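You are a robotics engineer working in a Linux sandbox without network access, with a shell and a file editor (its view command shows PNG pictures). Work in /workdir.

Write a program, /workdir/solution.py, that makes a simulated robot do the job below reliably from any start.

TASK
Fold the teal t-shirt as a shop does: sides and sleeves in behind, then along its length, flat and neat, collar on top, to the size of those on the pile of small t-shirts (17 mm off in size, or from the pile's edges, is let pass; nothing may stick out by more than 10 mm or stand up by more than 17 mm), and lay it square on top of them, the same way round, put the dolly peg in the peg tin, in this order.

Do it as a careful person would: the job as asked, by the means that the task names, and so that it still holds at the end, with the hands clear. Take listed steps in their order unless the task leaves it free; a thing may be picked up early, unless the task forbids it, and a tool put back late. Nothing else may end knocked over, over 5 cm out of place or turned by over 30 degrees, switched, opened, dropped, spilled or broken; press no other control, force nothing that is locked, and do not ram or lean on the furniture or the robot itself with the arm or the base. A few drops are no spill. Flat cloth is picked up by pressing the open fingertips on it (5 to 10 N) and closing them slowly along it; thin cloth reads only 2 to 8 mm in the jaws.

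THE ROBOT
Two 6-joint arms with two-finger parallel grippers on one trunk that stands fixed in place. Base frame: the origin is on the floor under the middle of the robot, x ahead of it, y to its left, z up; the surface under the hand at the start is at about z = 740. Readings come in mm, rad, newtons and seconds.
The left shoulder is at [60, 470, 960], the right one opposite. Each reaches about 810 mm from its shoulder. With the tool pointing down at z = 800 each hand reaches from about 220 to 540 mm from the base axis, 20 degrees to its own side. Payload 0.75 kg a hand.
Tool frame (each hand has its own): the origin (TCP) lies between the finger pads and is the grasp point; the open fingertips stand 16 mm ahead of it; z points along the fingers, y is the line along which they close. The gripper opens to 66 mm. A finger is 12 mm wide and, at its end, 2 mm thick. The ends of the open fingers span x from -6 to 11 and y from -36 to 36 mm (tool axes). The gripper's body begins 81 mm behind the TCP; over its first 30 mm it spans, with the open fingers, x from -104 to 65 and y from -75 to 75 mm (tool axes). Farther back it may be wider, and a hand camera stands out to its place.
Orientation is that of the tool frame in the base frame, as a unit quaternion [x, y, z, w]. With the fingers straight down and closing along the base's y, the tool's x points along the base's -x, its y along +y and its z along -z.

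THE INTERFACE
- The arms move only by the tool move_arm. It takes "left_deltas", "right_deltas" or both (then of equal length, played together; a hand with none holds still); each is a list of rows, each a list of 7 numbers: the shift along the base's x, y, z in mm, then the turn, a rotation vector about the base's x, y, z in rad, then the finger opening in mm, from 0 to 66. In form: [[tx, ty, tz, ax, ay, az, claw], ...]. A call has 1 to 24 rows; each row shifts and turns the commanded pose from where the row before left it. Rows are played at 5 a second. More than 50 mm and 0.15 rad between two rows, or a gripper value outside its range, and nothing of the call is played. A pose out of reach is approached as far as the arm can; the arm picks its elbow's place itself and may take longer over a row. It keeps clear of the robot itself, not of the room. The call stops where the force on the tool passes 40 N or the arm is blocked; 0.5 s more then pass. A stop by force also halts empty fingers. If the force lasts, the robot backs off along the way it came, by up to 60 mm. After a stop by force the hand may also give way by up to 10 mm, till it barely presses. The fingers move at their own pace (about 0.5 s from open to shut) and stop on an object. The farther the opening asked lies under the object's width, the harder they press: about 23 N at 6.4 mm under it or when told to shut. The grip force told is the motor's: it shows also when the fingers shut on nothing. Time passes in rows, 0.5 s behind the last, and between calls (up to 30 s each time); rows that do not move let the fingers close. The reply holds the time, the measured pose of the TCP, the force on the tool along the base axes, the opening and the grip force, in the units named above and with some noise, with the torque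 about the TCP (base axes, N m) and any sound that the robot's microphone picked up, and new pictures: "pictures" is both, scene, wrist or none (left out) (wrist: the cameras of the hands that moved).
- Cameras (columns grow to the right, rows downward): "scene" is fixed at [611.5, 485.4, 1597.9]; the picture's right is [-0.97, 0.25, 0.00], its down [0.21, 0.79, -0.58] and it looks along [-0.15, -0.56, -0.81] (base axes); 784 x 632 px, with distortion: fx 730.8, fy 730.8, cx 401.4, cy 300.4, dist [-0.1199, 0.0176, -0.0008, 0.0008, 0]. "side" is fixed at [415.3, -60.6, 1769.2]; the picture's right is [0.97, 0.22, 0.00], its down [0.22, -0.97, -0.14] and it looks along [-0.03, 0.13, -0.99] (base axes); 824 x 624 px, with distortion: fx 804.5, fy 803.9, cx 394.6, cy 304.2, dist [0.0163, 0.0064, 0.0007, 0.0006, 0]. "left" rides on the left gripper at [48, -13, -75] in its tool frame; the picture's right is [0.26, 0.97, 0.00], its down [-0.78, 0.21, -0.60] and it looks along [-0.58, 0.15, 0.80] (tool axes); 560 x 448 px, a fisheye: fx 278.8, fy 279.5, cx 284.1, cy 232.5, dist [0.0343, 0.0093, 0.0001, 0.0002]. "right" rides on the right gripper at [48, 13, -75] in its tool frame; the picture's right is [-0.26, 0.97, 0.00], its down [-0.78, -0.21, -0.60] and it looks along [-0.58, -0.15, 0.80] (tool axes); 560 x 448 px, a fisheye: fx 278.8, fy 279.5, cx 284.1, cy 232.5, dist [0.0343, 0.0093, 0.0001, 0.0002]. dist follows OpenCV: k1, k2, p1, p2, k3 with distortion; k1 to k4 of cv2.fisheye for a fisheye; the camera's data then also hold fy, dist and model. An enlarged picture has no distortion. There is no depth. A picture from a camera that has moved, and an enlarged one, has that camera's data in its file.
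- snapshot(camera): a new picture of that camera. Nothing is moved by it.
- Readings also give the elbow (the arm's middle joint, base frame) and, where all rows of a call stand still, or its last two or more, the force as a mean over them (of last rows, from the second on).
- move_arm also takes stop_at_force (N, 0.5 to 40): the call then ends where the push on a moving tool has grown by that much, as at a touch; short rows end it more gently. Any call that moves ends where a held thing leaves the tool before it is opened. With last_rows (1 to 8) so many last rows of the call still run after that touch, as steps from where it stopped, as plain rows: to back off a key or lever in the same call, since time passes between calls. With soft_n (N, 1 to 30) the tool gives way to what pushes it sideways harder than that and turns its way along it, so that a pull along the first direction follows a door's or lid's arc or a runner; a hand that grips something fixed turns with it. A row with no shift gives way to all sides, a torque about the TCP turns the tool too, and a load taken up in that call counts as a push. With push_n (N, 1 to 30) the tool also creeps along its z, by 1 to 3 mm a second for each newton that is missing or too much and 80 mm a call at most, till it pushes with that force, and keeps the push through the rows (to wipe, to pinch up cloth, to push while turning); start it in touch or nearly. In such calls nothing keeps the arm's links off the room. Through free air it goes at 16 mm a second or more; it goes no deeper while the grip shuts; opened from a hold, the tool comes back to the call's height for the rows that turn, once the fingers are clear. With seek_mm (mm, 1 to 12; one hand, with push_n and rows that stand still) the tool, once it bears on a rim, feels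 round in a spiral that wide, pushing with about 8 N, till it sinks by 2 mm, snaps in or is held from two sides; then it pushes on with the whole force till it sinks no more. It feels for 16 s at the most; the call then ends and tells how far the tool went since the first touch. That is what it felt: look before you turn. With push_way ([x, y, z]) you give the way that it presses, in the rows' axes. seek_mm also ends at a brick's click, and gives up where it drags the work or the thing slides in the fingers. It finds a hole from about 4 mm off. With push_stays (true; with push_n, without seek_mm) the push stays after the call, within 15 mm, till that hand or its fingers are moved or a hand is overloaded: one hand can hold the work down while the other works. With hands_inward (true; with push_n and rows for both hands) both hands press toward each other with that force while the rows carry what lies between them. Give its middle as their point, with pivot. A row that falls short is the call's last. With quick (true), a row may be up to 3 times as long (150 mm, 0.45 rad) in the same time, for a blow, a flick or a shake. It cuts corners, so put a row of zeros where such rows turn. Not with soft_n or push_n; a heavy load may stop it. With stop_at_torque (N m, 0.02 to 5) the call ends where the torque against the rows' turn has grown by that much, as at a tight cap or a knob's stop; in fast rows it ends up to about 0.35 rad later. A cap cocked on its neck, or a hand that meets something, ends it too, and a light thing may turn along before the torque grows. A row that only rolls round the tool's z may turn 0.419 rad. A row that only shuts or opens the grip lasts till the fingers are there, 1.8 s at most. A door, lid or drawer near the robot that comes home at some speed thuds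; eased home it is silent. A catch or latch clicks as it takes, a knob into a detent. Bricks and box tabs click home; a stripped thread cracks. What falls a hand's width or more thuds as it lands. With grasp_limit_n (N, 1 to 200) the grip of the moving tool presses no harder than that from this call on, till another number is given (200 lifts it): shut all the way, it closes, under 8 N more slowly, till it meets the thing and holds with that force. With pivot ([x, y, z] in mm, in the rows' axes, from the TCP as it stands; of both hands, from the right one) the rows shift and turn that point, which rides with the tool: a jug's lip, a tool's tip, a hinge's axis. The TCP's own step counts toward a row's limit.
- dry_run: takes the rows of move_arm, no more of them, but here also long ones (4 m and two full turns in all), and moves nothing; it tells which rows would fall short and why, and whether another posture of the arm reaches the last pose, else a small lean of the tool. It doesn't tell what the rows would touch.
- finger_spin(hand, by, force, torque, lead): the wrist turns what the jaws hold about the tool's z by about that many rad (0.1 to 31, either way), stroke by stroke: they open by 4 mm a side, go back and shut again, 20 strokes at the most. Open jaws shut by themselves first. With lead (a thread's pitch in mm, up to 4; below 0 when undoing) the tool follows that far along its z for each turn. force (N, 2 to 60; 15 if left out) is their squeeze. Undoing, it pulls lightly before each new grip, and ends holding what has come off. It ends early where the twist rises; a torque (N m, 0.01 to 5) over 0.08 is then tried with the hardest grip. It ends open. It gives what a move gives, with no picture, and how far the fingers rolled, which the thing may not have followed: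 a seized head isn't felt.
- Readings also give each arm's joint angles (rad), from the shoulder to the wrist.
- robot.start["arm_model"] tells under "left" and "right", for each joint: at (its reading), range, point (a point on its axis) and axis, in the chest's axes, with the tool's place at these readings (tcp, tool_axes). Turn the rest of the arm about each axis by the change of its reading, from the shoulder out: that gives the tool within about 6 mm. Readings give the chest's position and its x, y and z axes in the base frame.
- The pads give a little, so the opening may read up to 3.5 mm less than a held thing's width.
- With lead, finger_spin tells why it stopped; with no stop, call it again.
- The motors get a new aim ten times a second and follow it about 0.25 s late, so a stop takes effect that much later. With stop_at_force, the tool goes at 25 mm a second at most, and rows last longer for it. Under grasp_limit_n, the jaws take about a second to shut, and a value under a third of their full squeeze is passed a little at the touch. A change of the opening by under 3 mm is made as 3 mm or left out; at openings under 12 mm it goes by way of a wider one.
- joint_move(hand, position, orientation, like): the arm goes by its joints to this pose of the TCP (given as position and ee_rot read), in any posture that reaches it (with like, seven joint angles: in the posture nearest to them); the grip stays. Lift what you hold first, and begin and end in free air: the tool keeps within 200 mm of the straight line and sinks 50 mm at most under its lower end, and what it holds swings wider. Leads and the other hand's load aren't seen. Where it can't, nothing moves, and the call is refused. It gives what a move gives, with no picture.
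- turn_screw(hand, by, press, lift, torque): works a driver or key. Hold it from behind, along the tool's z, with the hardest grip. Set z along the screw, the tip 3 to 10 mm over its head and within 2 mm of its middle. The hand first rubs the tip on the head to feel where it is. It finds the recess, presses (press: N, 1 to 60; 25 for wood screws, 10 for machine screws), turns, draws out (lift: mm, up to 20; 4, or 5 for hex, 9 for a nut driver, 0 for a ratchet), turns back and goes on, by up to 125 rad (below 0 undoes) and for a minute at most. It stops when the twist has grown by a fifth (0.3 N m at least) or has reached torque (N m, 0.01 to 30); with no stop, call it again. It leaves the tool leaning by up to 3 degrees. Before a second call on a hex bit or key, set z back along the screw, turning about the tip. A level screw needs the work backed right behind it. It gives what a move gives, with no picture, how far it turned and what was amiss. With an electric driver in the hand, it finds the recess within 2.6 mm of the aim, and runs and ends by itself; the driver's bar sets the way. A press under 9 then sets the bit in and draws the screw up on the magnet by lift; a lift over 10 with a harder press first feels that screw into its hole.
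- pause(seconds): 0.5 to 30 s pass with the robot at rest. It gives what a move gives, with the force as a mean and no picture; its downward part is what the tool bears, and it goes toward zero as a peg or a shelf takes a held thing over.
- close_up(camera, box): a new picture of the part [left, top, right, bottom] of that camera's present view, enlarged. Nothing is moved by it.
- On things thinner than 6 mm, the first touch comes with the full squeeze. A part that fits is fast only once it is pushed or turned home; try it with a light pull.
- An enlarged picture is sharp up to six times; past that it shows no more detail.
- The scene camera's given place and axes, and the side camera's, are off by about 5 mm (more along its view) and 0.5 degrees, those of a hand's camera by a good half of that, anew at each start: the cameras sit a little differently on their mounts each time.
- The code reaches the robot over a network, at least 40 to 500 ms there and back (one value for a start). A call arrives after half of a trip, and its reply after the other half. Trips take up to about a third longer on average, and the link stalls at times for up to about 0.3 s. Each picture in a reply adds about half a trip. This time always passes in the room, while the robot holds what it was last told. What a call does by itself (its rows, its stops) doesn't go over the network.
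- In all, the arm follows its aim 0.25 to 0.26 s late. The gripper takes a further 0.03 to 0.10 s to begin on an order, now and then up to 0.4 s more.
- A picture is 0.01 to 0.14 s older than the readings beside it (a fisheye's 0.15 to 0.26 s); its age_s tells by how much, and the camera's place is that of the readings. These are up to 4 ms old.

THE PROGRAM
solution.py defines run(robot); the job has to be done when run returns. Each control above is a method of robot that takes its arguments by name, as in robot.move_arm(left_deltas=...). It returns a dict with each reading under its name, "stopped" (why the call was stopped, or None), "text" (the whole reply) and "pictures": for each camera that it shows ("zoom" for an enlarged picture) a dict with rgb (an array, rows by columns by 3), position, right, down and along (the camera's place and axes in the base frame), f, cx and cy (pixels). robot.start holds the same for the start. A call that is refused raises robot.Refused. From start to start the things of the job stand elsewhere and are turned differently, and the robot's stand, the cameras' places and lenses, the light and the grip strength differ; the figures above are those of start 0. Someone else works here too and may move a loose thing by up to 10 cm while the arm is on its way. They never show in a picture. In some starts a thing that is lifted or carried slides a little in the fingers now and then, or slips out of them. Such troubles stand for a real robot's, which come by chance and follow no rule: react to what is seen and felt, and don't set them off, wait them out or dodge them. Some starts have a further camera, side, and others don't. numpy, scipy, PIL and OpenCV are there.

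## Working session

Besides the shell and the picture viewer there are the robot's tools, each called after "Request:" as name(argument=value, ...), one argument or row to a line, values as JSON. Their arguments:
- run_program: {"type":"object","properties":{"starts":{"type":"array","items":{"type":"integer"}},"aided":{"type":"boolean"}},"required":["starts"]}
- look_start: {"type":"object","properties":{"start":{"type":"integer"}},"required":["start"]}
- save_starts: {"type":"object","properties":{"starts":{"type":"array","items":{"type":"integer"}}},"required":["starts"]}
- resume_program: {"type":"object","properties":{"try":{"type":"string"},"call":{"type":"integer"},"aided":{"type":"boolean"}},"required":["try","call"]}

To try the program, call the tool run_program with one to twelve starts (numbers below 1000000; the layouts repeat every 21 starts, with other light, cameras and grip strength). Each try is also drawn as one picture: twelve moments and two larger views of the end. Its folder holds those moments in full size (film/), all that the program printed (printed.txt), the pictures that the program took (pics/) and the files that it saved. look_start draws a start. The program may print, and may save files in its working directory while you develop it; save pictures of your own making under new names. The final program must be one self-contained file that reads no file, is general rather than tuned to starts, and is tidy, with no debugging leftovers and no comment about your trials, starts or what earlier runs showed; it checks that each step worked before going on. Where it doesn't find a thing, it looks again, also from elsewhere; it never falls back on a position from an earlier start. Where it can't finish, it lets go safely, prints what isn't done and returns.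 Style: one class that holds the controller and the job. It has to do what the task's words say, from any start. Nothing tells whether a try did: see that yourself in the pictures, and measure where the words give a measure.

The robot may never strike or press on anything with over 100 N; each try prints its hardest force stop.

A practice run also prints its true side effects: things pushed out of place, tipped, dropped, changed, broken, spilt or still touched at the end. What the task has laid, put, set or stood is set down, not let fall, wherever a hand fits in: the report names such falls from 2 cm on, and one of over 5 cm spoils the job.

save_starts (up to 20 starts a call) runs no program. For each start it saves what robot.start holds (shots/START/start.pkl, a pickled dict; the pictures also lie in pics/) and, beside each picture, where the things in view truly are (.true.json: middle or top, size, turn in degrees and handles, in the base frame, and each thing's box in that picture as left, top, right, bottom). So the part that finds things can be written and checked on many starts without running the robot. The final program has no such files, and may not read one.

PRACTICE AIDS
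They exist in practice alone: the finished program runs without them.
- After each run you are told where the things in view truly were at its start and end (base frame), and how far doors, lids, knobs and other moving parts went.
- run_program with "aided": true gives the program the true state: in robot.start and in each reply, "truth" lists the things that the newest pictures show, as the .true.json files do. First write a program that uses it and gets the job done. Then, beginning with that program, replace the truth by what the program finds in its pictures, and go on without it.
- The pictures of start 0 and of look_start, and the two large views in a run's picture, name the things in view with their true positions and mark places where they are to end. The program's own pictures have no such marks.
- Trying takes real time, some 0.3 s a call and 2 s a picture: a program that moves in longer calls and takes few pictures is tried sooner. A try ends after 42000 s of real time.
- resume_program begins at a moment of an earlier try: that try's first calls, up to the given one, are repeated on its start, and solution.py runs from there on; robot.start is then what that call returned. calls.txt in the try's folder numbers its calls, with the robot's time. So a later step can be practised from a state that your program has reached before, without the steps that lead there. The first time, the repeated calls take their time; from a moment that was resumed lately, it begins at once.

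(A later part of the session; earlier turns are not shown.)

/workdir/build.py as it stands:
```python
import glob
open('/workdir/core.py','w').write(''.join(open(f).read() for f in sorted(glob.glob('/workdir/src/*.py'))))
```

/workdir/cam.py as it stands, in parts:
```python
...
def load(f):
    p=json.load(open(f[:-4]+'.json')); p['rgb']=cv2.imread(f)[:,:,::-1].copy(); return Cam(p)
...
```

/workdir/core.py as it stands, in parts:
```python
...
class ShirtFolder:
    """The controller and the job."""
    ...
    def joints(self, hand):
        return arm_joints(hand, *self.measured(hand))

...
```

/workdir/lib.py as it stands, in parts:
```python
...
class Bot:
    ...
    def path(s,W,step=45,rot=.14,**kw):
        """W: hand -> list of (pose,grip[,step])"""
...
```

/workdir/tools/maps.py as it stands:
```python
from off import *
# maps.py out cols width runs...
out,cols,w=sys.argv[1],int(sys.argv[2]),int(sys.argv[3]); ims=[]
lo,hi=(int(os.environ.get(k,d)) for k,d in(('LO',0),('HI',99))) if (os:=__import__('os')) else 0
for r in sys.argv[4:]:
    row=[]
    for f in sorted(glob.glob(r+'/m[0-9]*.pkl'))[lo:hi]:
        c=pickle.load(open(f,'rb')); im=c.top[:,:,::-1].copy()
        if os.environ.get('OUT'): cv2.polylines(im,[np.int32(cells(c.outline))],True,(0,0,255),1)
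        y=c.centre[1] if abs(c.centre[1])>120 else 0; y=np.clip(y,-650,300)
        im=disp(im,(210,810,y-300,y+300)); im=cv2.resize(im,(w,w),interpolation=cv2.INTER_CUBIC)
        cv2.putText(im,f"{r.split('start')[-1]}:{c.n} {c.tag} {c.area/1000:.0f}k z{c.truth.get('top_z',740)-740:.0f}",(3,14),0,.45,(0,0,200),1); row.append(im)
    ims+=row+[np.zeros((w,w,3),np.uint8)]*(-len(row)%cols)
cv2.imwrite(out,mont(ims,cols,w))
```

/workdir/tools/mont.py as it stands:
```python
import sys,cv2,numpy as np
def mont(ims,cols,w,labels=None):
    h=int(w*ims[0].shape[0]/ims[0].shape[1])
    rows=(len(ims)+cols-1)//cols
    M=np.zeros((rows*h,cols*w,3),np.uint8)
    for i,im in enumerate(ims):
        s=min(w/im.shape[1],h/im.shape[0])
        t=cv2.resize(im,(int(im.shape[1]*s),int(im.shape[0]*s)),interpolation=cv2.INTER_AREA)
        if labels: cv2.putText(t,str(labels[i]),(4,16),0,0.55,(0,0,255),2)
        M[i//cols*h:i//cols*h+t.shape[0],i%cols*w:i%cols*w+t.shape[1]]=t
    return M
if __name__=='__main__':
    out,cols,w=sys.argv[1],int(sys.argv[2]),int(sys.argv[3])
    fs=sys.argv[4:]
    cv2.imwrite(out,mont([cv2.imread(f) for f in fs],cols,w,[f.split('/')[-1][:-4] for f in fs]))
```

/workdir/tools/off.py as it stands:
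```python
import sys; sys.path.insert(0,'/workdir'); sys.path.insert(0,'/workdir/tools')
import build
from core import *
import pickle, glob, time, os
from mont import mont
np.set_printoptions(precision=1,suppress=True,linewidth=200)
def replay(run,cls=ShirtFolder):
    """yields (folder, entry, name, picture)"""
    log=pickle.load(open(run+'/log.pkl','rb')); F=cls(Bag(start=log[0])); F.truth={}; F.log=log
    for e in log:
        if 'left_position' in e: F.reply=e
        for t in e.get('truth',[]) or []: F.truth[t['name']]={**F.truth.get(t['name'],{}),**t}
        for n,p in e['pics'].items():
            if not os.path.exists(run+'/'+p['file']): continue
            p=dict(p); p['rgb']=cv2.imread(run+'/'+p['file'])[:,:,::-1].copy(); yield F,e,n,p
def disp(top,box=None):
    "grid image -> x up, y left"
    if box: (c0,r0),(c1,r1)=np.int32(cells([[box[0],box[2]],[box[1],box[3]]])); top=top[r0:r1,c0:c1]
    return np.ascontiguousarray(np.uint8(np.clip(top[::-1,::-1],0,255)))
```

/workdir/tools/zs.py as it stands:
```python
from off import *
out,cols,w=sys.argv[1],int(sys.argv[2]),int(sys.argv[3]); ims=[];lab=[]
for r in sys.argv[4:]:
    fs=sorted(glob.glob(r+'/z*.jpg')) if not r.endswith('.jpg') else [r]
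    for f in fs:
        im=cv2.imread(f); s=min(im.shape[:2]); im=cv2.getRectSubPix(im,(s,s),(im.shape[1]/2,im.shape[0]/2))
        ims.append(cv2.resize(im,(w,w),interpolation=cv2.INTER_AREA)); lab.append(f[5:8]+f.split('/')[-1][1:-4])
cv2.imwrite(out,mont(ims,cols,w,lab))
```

View /workdir/a.png

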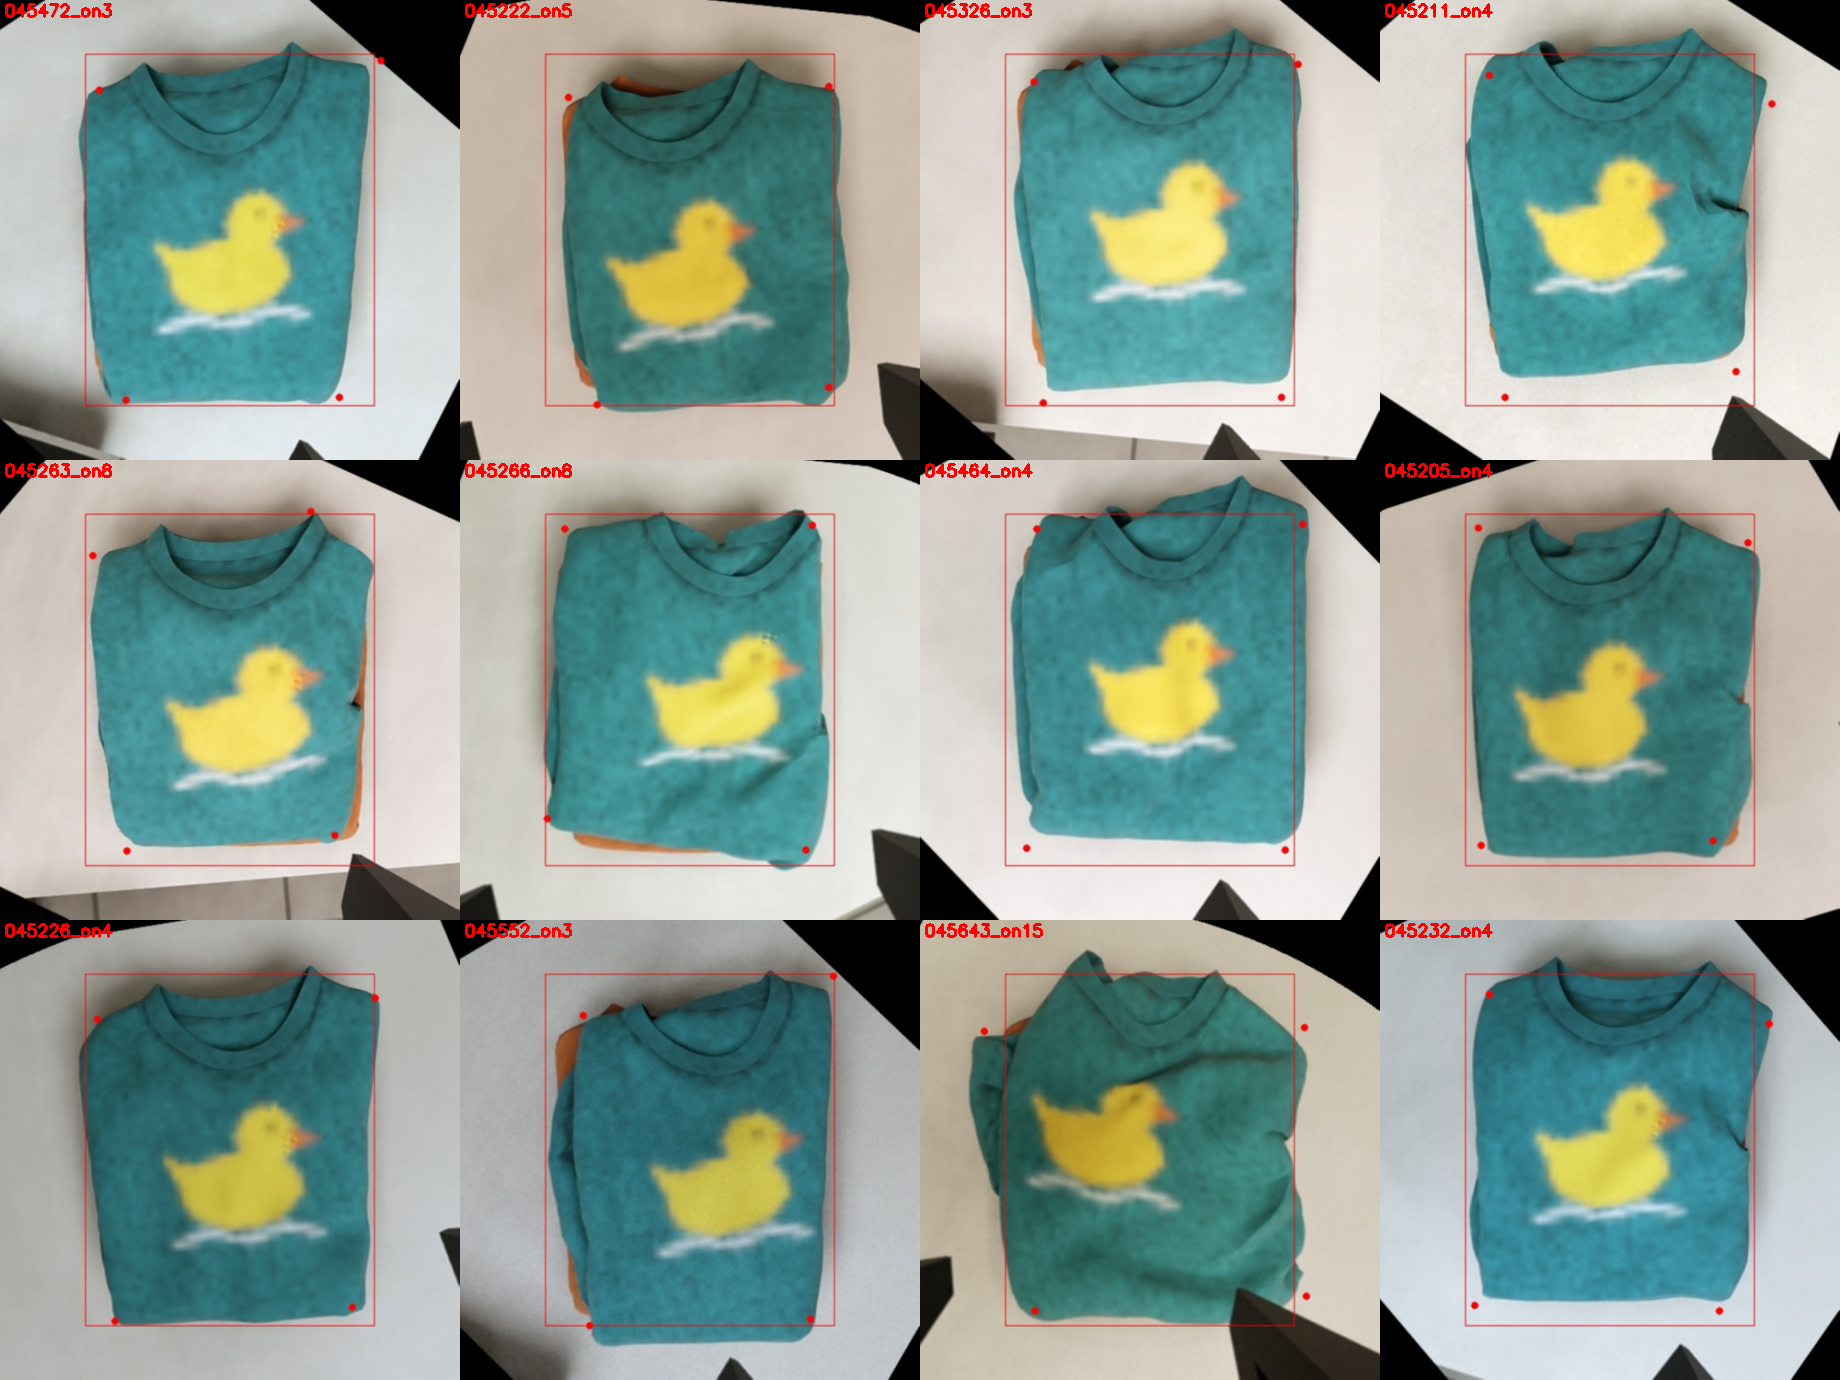

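View /workdir/b.png

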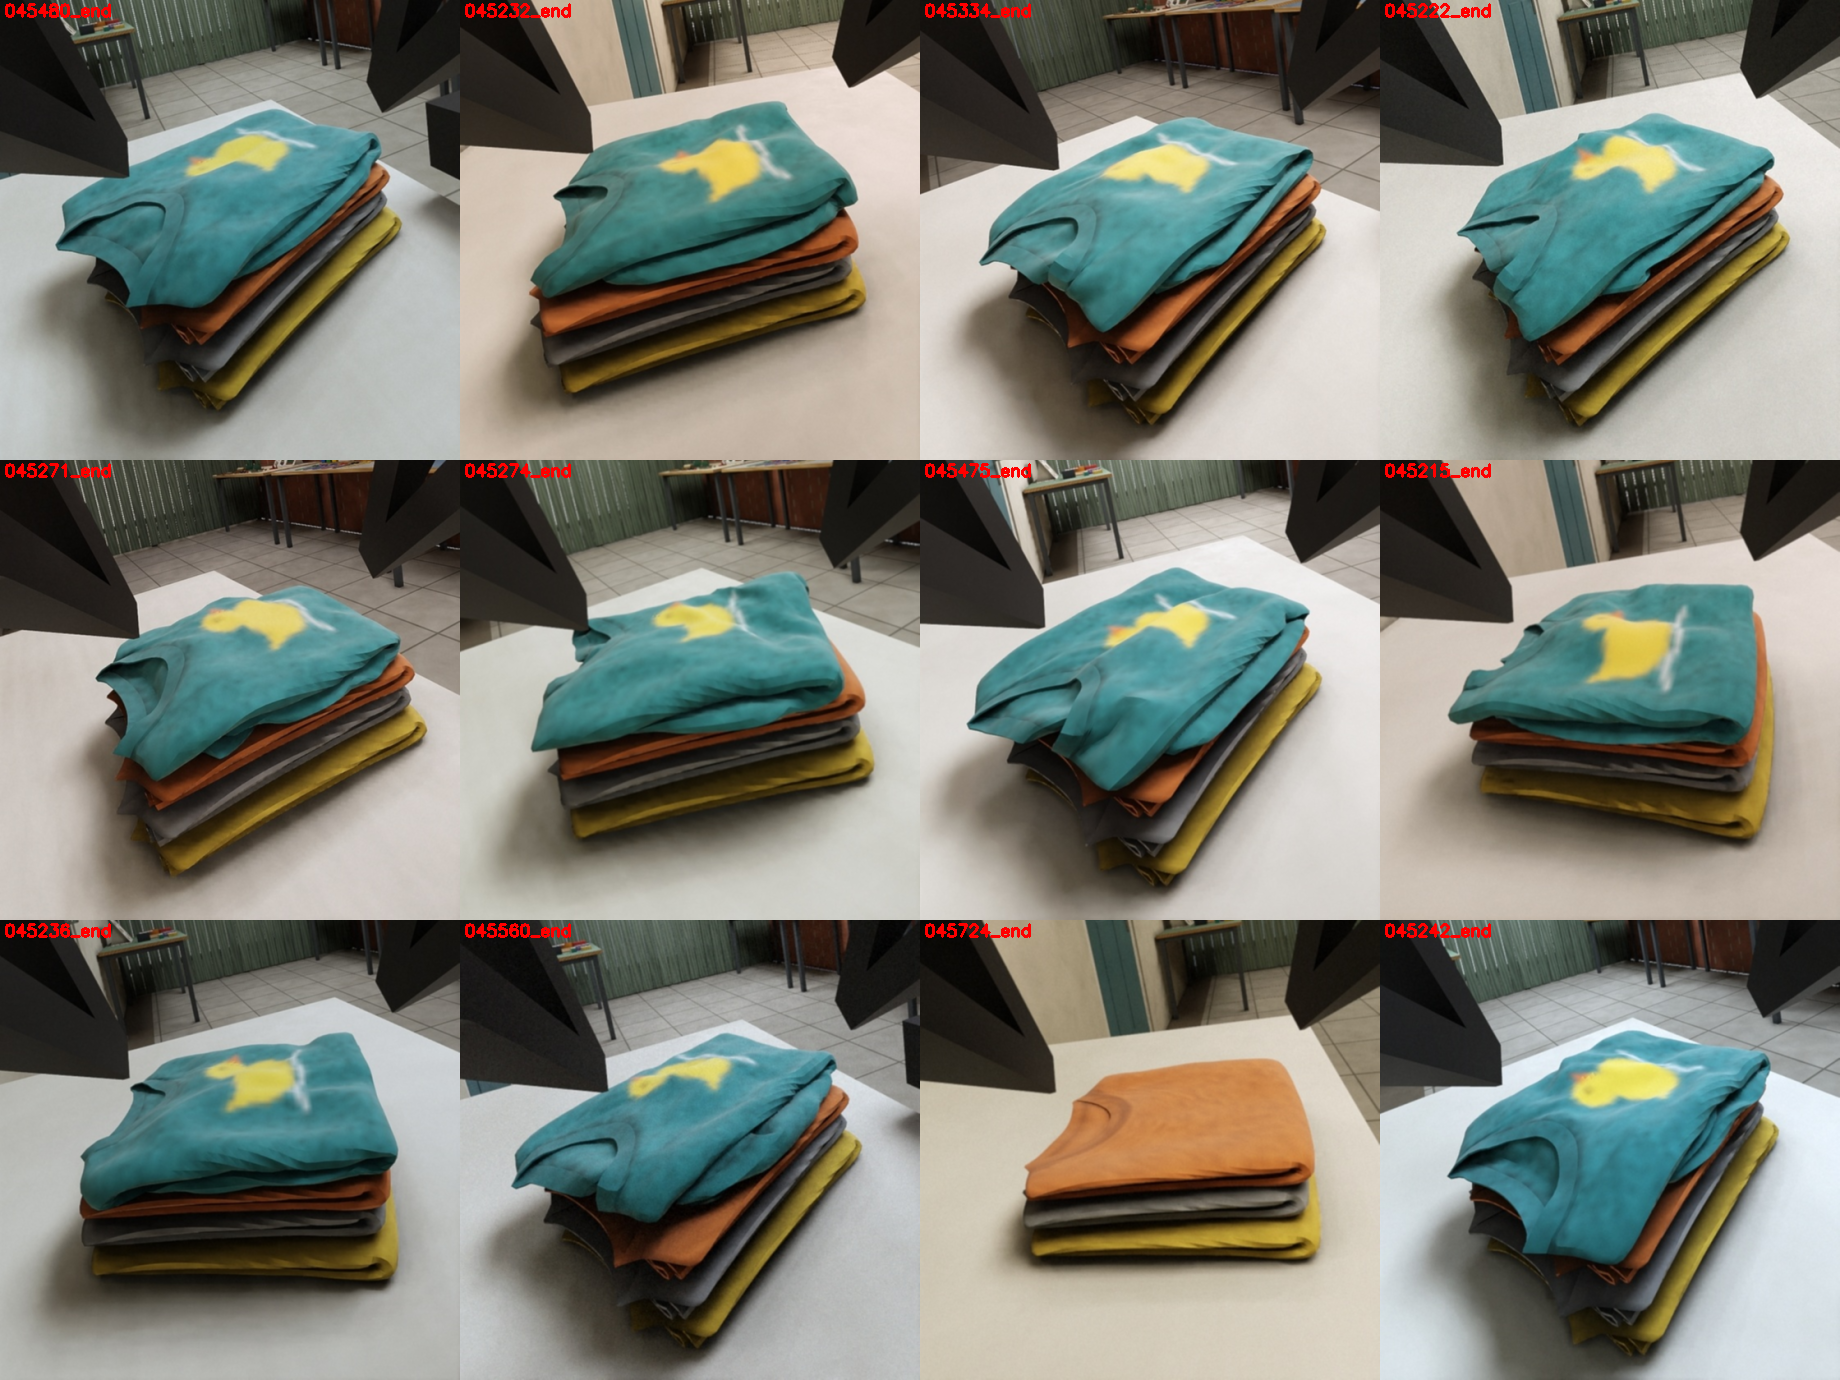

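```bash
cd /workdir; python - <<'EOF'
import pickle,sys
sys.path.insert(0,'/workdir/tools')
from off import *
np.set_printoptions(precision=2)
log=pickle.load(open('/workdir/runs/045_start146/log.pkl','rb'))
for j in log[0]['arm_model']['right']['joints'] if 'joints' in log[0]['arm_model']['right'] else [log[0]['arm_model']['right']]: print(j)
for e in log:
    if e['n'] in(80,81,82):
        F=ShirtFolder(Bag(start=e)); print(e['n'],e['right_joint angles'],F.joints('right'),e['errors']['right'][:6],e['arms']['right'].pose)
EOF
sed -n '/^#5[5-9] /p;/^#6[0-3] /p;/^#7[5-9] /p;/^#8[0-9] /p' runs/045_start146/out.txt | cut -c1-190; sed -n '/^#7[4-9] /p;/^#8[0-3] /p' runs/045_start156/out.txt | cut -c1-190; sed -n '/^#3[3-9] /p;/^#4[0-6] /p;/^#12[0-8] /p' runs/045_start144/out.txt | cut -c1-190; sed -n '/^#13[2-9] /p;/^#14[0-2] /p' runs/045_start149/out.txt | cut -c1-190
```

```text
{'at': [0.40561, -0.01134, 0.0, 1.76558, 0.00262, 1.4001, 0.40282], 'range': [[-3.05433, 3.05433], [-1.81514, 1.22173], [0.0, 0.0], [0.03491, 3.10669], [-3.05433, 3.05433], [-1.8326, 2.19911], [-3.05433, 3.05433]], 'point': [[60.0, -470.0, -48.1], [60.0, -470.0, 0.0], [60.0, -470.0, 0.0], [111.6, -447.8, 300.7], [292.3, -370.2, 264.2], [382.6, -331.4, 245.9], [381.3, -331.7, 141.2]], 'axis': [[0.0, 0.0, 1.0], [-0.3946, 0.9188, 0.0], [0.0, 0.0, 0.0], [-0.3946, 0.9188, 0.0], [0.9034, 0.388, -0.1824], [-0.3942, 0.919, 0.0025], [-0.0127, -0.0028, -0.9999]], 'slides': [False, False, False, False, False, False, False], 'tcp': [380.1, -332.0, 46.2], 'tool_axes': [[-0.9999, -0.0017, 0.012], [-0.0017, 1.0, -0.0027], [-0.0119, -0.0028, -0.9999]]}
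80 [0.243, 0.674, 0.0, 0.841, 1.681, 2.115, -1.497] [ 0.24 -0.7   0.64  1.68  2.12 -1.5 ] [ 0.02  0.01 -0.01 -0.04 -0.03  0.01] [ 424.5  -179.18 1184.      2.35    1.6     0.      0.  ]
81 [0.391, 0.447, 0.0, 0.752, 1.035, 2.182, -1.553] [ 0.39 -0.93  0.55  1.04  2.18 -1.55] [ 0.02  0.01 -0.01 -0.04 -0.03  0.01] [ 633.   -176.04  789.      1.45    0.75    0.      0.  ]
82 [0.396, 0.449, 0.0, 0.747, 1.033, 2.187, -1.555] [ 0.39 -0.93  0.56  1.03  2.18 -1.56] [ 0.02  0.01 -0.01 -0.04 -0.03  0.01] [ 633.   -176.04  789.      1.45    0.75    0.      0.  ]
#57 lay/pinch t=103.3 real=3 l:[ 352. -163.  747.] t0.7 e=[-0. -3.  7.] Fz=12 g=49.7 r:[ 384. -407.  741.] t0.1 e=[-1.  1.  1.] Fz=7 g=50.0
#58 lay/pinch t=104.1 real=2 r:[ 384. -407.  741.] t0.1 e=[-1.  1.  3.] Fz=15 g=50.0
#59 lay/pinch t=105.1 real=10 l:[ 356. -164.  747.] t0.7 e=[ 3. -3.  7.] Fz=-1 g=3.2 r:[ 384. -406.  741.] t0.1 e=[-1.  2.  3.] Fz=0 g=5.6
#60 lay/lead t=110.2 real=70 l:[ 422.  108. 1180.] t0.8 e=[-2.  3. -4.] Fz=-6 g=3.1 r:[ 422. -106. 1184.] t0.6 e=[-3. -1.  0.] Fz=-5 g=0.0
#61 spread/put_down t=113.1 real=32 r:[ 298. -469. 1079.] t0.0 e=[-2.  1. -1.] Fz=5 g=0.0
#62 put_down/lead t=118.2 real=60 l:[306.   4. 753.] t0.4 e=[-2.  4. -5.] Fz=2 g=3.1
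#63 put_down/release t=120.1 real=20 l:[306.   2. 804.] t0.4 e=[-2.  2. -4.] Fz=-5 g=26.1 r:[ 298. -470. 1127.] t0.0 e=[-2.  0. -3.] Fz=-7 g=26.0
#75 lay/lead t=145.6 real=68 l:[ 476.  115. 1092.] t1.2 e=[ 51. -16. -92.] Fz=-5 g=2.1 r:[ 379. -128. 1091.] t1.4 e=[-45.   4. -93.] Fz=-10 g=3.0
#76 lay/lead t=150.5 real=60 l:[ 424.  129. 1185.] t1.2 e=[-1. -2.  1.] Fz=-4 g=2.1 r:[ 425. -134. 1180.] t1.4 e=[ 0. -2. -4.] Fz=4 g=3.0
#77 pull_taut/lead t=151.6 real=13 l:[ 425.  141. 1184.] t1.2 e=[ 0. -2. -0.] Fz=4 g=2.1 r:[ 425. -144. 1179.] t1.5 e=[ 1. -1. -5.] Fz=-5 g=3.0
#78 pull_taut/lead t=152.9 real=14 l:[ 425.  152. 1182.] t1.3 e=[ 1. -3. -2.] Fz=-6 g=2.1 r:[ 424. -156. 1180.] t1.5 e=[-1. -1. -4.] Fz=2 g=3.0
#79 pull_taut/lead t=153.8 real=8 l:[ 426.  161. 1182.] t1.2 e=[ 1. -6. -2.] Fz=3 g=2.1 r:[ 424. -167. 1179.] t1.5 e=[-1.  1. -5.] Fz=4 g=3.0
#80 pull_taut/lead t=154.9 real=11 l:[ 425.  172. 1179.] t1.2 e=[ 0. -8. -5.] Fz=5 g=2.2 r:[ 424. -177. 1180.] t1.6 e=[-1.  2. -4.] Fz=-4 g=3.1
#81 lay/lead t=157.3 real=23 l:[ 355.  170. 1180.] t0.9 e=[-278.   -6.  391.] Fz=5 g=2.2 r:[ 357. -175. 1178.] t0.8 e=[-276.    1.  389.] Fz=-9 g=3.1
#82 lay/lead t=158.3 real=10 l:[ 348.  173. 1185.] t0.9 e=[-285.   -3.  396.] Fz=5 g=2.2 r:[ 355. -174. 1179.] t0.8 e=[-278.    2.  390.] Fz=-8 g=3.2
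#83 lay/lead t=159.3 real=8 l:[ 341.  176. 1188.] t0.9 e=[-292.   -0.  399.] Fz=4 g=2.2 r:[ 354. -173. 1178.] t0.8 e=[-279.    3.  389.] Fz=-0 g=3.2
#84 put_down/lead t=163.5 real=46 l:[ 477.  171. 1063.] t0.8 e=[169.   6. 305.] Fz=-0 g=2.1 r:[ 485. -165. 1049.] t0.1 e=[177.  -1. 291.] Fz=-2 g=3.0
#85 put_down/lead t=167.8 real=44 l:[405. 172. 958.] t0.8 e=[ 97.   8. 200.] Fz=0 g=2.1 r:[ 412. -165.  943.] t0.1 e=[104.  -0. 185.] Fz=1 g=2.9
#86 put_down/lead t=171.8 real=45 l:[305. 176. 768.] t0.8 e=[-3. 11. 10.] Fz=4 g=2.1 r:[ 311. -171.  750.] t0.1 e=[ 3. -6. -8.] Fz=4 g=2.8
#87 put_down/release t=173.7 real=14 l:[306. 176. 819.] t0.8 e=[-2. 11. 11.] Fz=-6 g=26.1 r:[ 312. -168.  801.] t0.1 e=[ 4. -4. -7.] Fz=-6 g=25.9
#88 look_from/travel t=178.2 real=10 l:[354. 191. 972.] t0.4 e=[-106.  -24. -188.] Fz=0 g=66.0 r:[ 360. -185.  954.] t0.4 e=[-100.   30. -206.] Fz=-6 g=65.8
#89 look_from/travel t=182.6 real=2 l:[ 408.  208. 1075.] t0.4 e=[-52.  -7. -85.] Fz=-5 g=66.0 r:[ 412. -203. 1055.] t0.4 e=[ -48.   12. -105.] Fz=-5 g=65.8
#74 pinch/travel t=131.2 real=3 l:[422.  50. 993.] t0.5 e=[-43. 121. 195.] Fz=0 g=35.5 r:[ 469. -246.  995.] t0.1 e=[-80.  52. 197.] Fz=4 g=35.7
#75 pinch/travel t=135.3 real=2 l:[464. -70. 796.] t0.5 e=[-1.  0. -2.] Fz=2 g=35.5 r:[ 547. -300.  798.] t0.1 e=[-2. -2.  0.] Fz=3 g=35.7
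#78 lay/pinch t=137.3 real=10 l:[461. -68. 749.] t0.5 e=[ 0. -2.  9.] Fz=12 g=49.8 r:[ 548. -292.  744.] t0.1 e=[-0.  1.  4.] Fz=10 g=50.0
#79 lay/pinch t=138.2 real=11 l:[454. -75. 749.] t0.5 e=[-7. -8.  9.] Fz=-0 g=4.0 r:[ 549. -293.  744.] t0.1 e=[-0.  1.  4.] Fz=6 g=20.9
#80 lay/lead t=142.0 real=45 l:[ 426.  102. 1180.] t0.8 e=[ 2.  1. -4.] Fz=-4 g=4.0 r:[ 424.  -99. 1178.] t1.1 e=[-0.  2. -6.] Fz=6 g=4.2
#81 pull_taut/lead t=142.9 real=10 l:[ 426.  115. 1178.] t0.8 e=[ 1.  2. -6.] Fz=4 g=4.0 r:[ 425. -113. 1181.] t1.1 e=[ 1.  0. -3.] Fz=6 g=4.2
#82 pull_taut/lead t=143.8 real=11 l:[ 426.  128. 1182.] t0.7 e=[ 1.  3. -2.] Fz=-8 g=4.0 r:[ 425. -125. 1181.] t1.0 e=[ 1.  1. -3.] Fz=-3 g=4.2
#83 pull_taut/lead t=144.7 real=11 l:[ 425.  138. 1178.] t0.7 e=[ 1.  1. -6.] Fz=7 g=4.0 r:[ 424. -136. 1179.] t0.9 e=[-0.  1. -5.] Fz=-3 g=4.2
#33 carry/travel t=67.2 real=2 l:[497. 161. 814.] t0.7 e=[-2.  1. -1.] Fz=2 g=36.0
#34 bring/carry t=69.4 real=2 l:[498. 163. 768.] t0.7 e=[-0.  2. -2.] Fz=8 g=2.4
#35 bring/carry t=73.1 real=4 l:[585. 232. 784.] t0.7 e=[-103. -100.   -0.] Fz=5 g=2.4
#36 carry/let_go t=74.1 real=1 l:[584. 232. 781.] t0.7 e=[-1. -0. 11.] Fz=5 g=2.4
#37 carry/let_go t=75.9 real=1 l:[586. 233. 829.] t0.7 e=[ 1.  1. -6.] Fz=-5 g=15.3
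#38 look_from/travel t=78.4 real=2 l:[555. 246. 988.] t0.2 e=[ 1. -0. -4.] Fz=-6 g=66.0
#40 look_from/travel t=81.0 real=1 l:[510. 159. 988.] t0.2 e=[-0. -2. -3.] Fz=-4 g=66.0
#42 look_from/travel t=83.8 real=1 l:[526. 182. 991.] t0.2 e=[-1. -0. -2.] Fz=-6 g=66.0
#44 carry/travel t=88.4 real=2 l:[511. 190. 816.] t0.6 e=[-2.  2.  1.] Fz=3 g=36.0
#45 bring/carry t=90.6 real=2 l:[512. 189. 768.] t0.6 e=[-0.  1. -2.] Fz=4 g=2.4
#46 bring/carry t=93.6 real=3 l:[704. 246. 782.] t0.6 e=[-1.  1. -2.] Fz=2 g=2.4
#121 pinch/travel t=254.3 real=3 l:[ 276. -114.  790.] t0.4 e=[-1. -0.  1.] Fz=4 g=35.7 r:[ 536. -188.  790.] t0.1 e=[-0. -3. -2.] Fz=2 g=35.4
#124 fold_side/pinch t=257.1 real=5 l:[ 278. -117.  746.] t0.4 e=[ 1. -1.  5.] Fz=5 g=36.0 r:[ 541. -187.  746.] t0.1 e=[ 1. -1.  3.] Fz=6 g=35.4
#125 fold_side/pinch t=258.1 real=10 l:[ 278. -117.  746.] t0.4 e=[ 1. -1. 11.] Fz=5 g=36.0 r:[ 542. -186.  745.] t0.1 e=[ 2. -1.  6.] Fz=9 g=35.4
#126 fold_side/pinch t=259.7 real=17 l:[ 278. -119.  746.] t0.4 e=[ 0. -2. -0.] Fz=6 g=3.3 r:[ 544. -184.  746.] t0.1 e=[2. 2. 0.] Fz=4 g=2.1
#127 fold_over/lead t=262.9 real=36 l:[277. -34. 768.] t0.5 e=[ -3.   4. -15.] Fz=-6 g=3.3 r:[542.  -3. 784.] t0.6 e=[-4. -3. -7.] Fz=3 g=2.1
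#128 fold_over/release t=265.2 real=19 l:[279.  -4. 818.] t0.5 e=[ -2.   4. -14.] Fz=-6 g=40.2 r:[542.  29. 838.] t0.8 e=[-4. -1. -4.] Fz=-5 g=40.2
#133 pinch/travel t=260.1 real=3 l:[545. 191. 787.] t0.1 e=[-1.  2.  1.] Fz=3 g=36.1 r:[288. 154. 788.] t0.5 e=[-4. -3. -0.] Fz=4 g=35.8
#136 fold_side/pinch t=262.0 real=5 l:[544. 192. 745.] t0.1 e=[1. 1. 7.] Fz=12 g=35.8 r:[290. 163. 747.] t0.5 e=[-3.  2.  7.] Fz=4 g=35.8
#137 fold_side/pinch t=262.8 real=7 r:[292. 168. 747.] t0.6 e=[2. 5. 8.] Fz=5 g=35.8
#138 fold_side/pinch t=263.6 real=7 r:[293. 168. 747.] t0.6 e=[ 3.  5. 16.] Fz=4 g=35.8
#139 fold_side/pinch t=265.1 real=22 l:[547. 188. 745.] t0.1 e=[ 3. -5. -1.] Fz=16 g=3.6 r:[297. 164. 747.] t0.6 e=[ 4. -4.  0.] Fz=-3 g=2.8
#140 fold_over/lead t=266.9 real=21 l:[540.  83. 762.] t0.4 e=[ -7.   3. -21.] Fz=3 g=3.6 r:[298.  90. 772.] t0.6 e=[  4.  -7. -11.] Fz=-6 g=2.8
#141 fold_over/release t=270.0 real=29 l:[540.  54. 812.] t0.5 e=[ -7.   4. -21.] Fz=-5 g=39.5 r:[298.  60. 822.] t0.6 e=[  4.  -7. -11.] Fz=-6 g=39.8
#142 look_from/travel t=274.5 real=5 l:[ 455.  221. 1139.] t0.4 e=[ -5.   6. -21.] Fz=-6 g=65.5 r:[ 463. -220. 1150.] t0.4 e=[  3.  -5. -10.] Fz=-10 g=65.8
```

```bash
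cd /workdir; rm -f a.png b.png; HI=16 python tools/maps.py a.png 8 235 runs/045_start144 runs/045_start150 runs/045_start157; python tools/zs.py b.png 6 310 $(ls runs/045_start144/z*.jpg | head -6) $(ls runs/045_start157/z*.jpg | head -6)  $(ls runs/045_start148/z*.jpg | head -6); grep -E 'LYING|NUDGE' runs/045_start144/out.txt | head -4 | cut -c1-170;  grep -E 'LYING|NUDGE' runs/045_start157/out.txt | head -4 | cut -c1-170
```

```text
LYING [[-2, 18], [-2, 18], [-2, 17], [-2, 17]] over [  0.9 -13.3  -3.2  19.9] size [223.7 192.9] 0.894
LYING [[0, 14], [-2, 14], [-2, 17], [0, 16]] over [  0.8 -10.1  -2.7  19.4] size [223.3 194.4] 0.902
NUDGE [-61.5 -39.6] [ -1.  -20.9]
LYING
LYING [[-1, -4], [-2, -4], [-2, -2], [-1, -2]] over [-3.6  0.6 -8.2 -7.8] size [215.4 178. ] 0.863
LYING [[-1, -4], [-3, -4], [-3, -2], [-1, -2]] over [-0.3  1.5 -4.7 -6.3] size [221.3 180.6] 0.894
LYING
LYING [[-5, 4], [-2, 4], [-2, 1], [-5, 1]] over [ 5.  -6.3  4.4  0.3] size [235.5 181. ] 0.880
```

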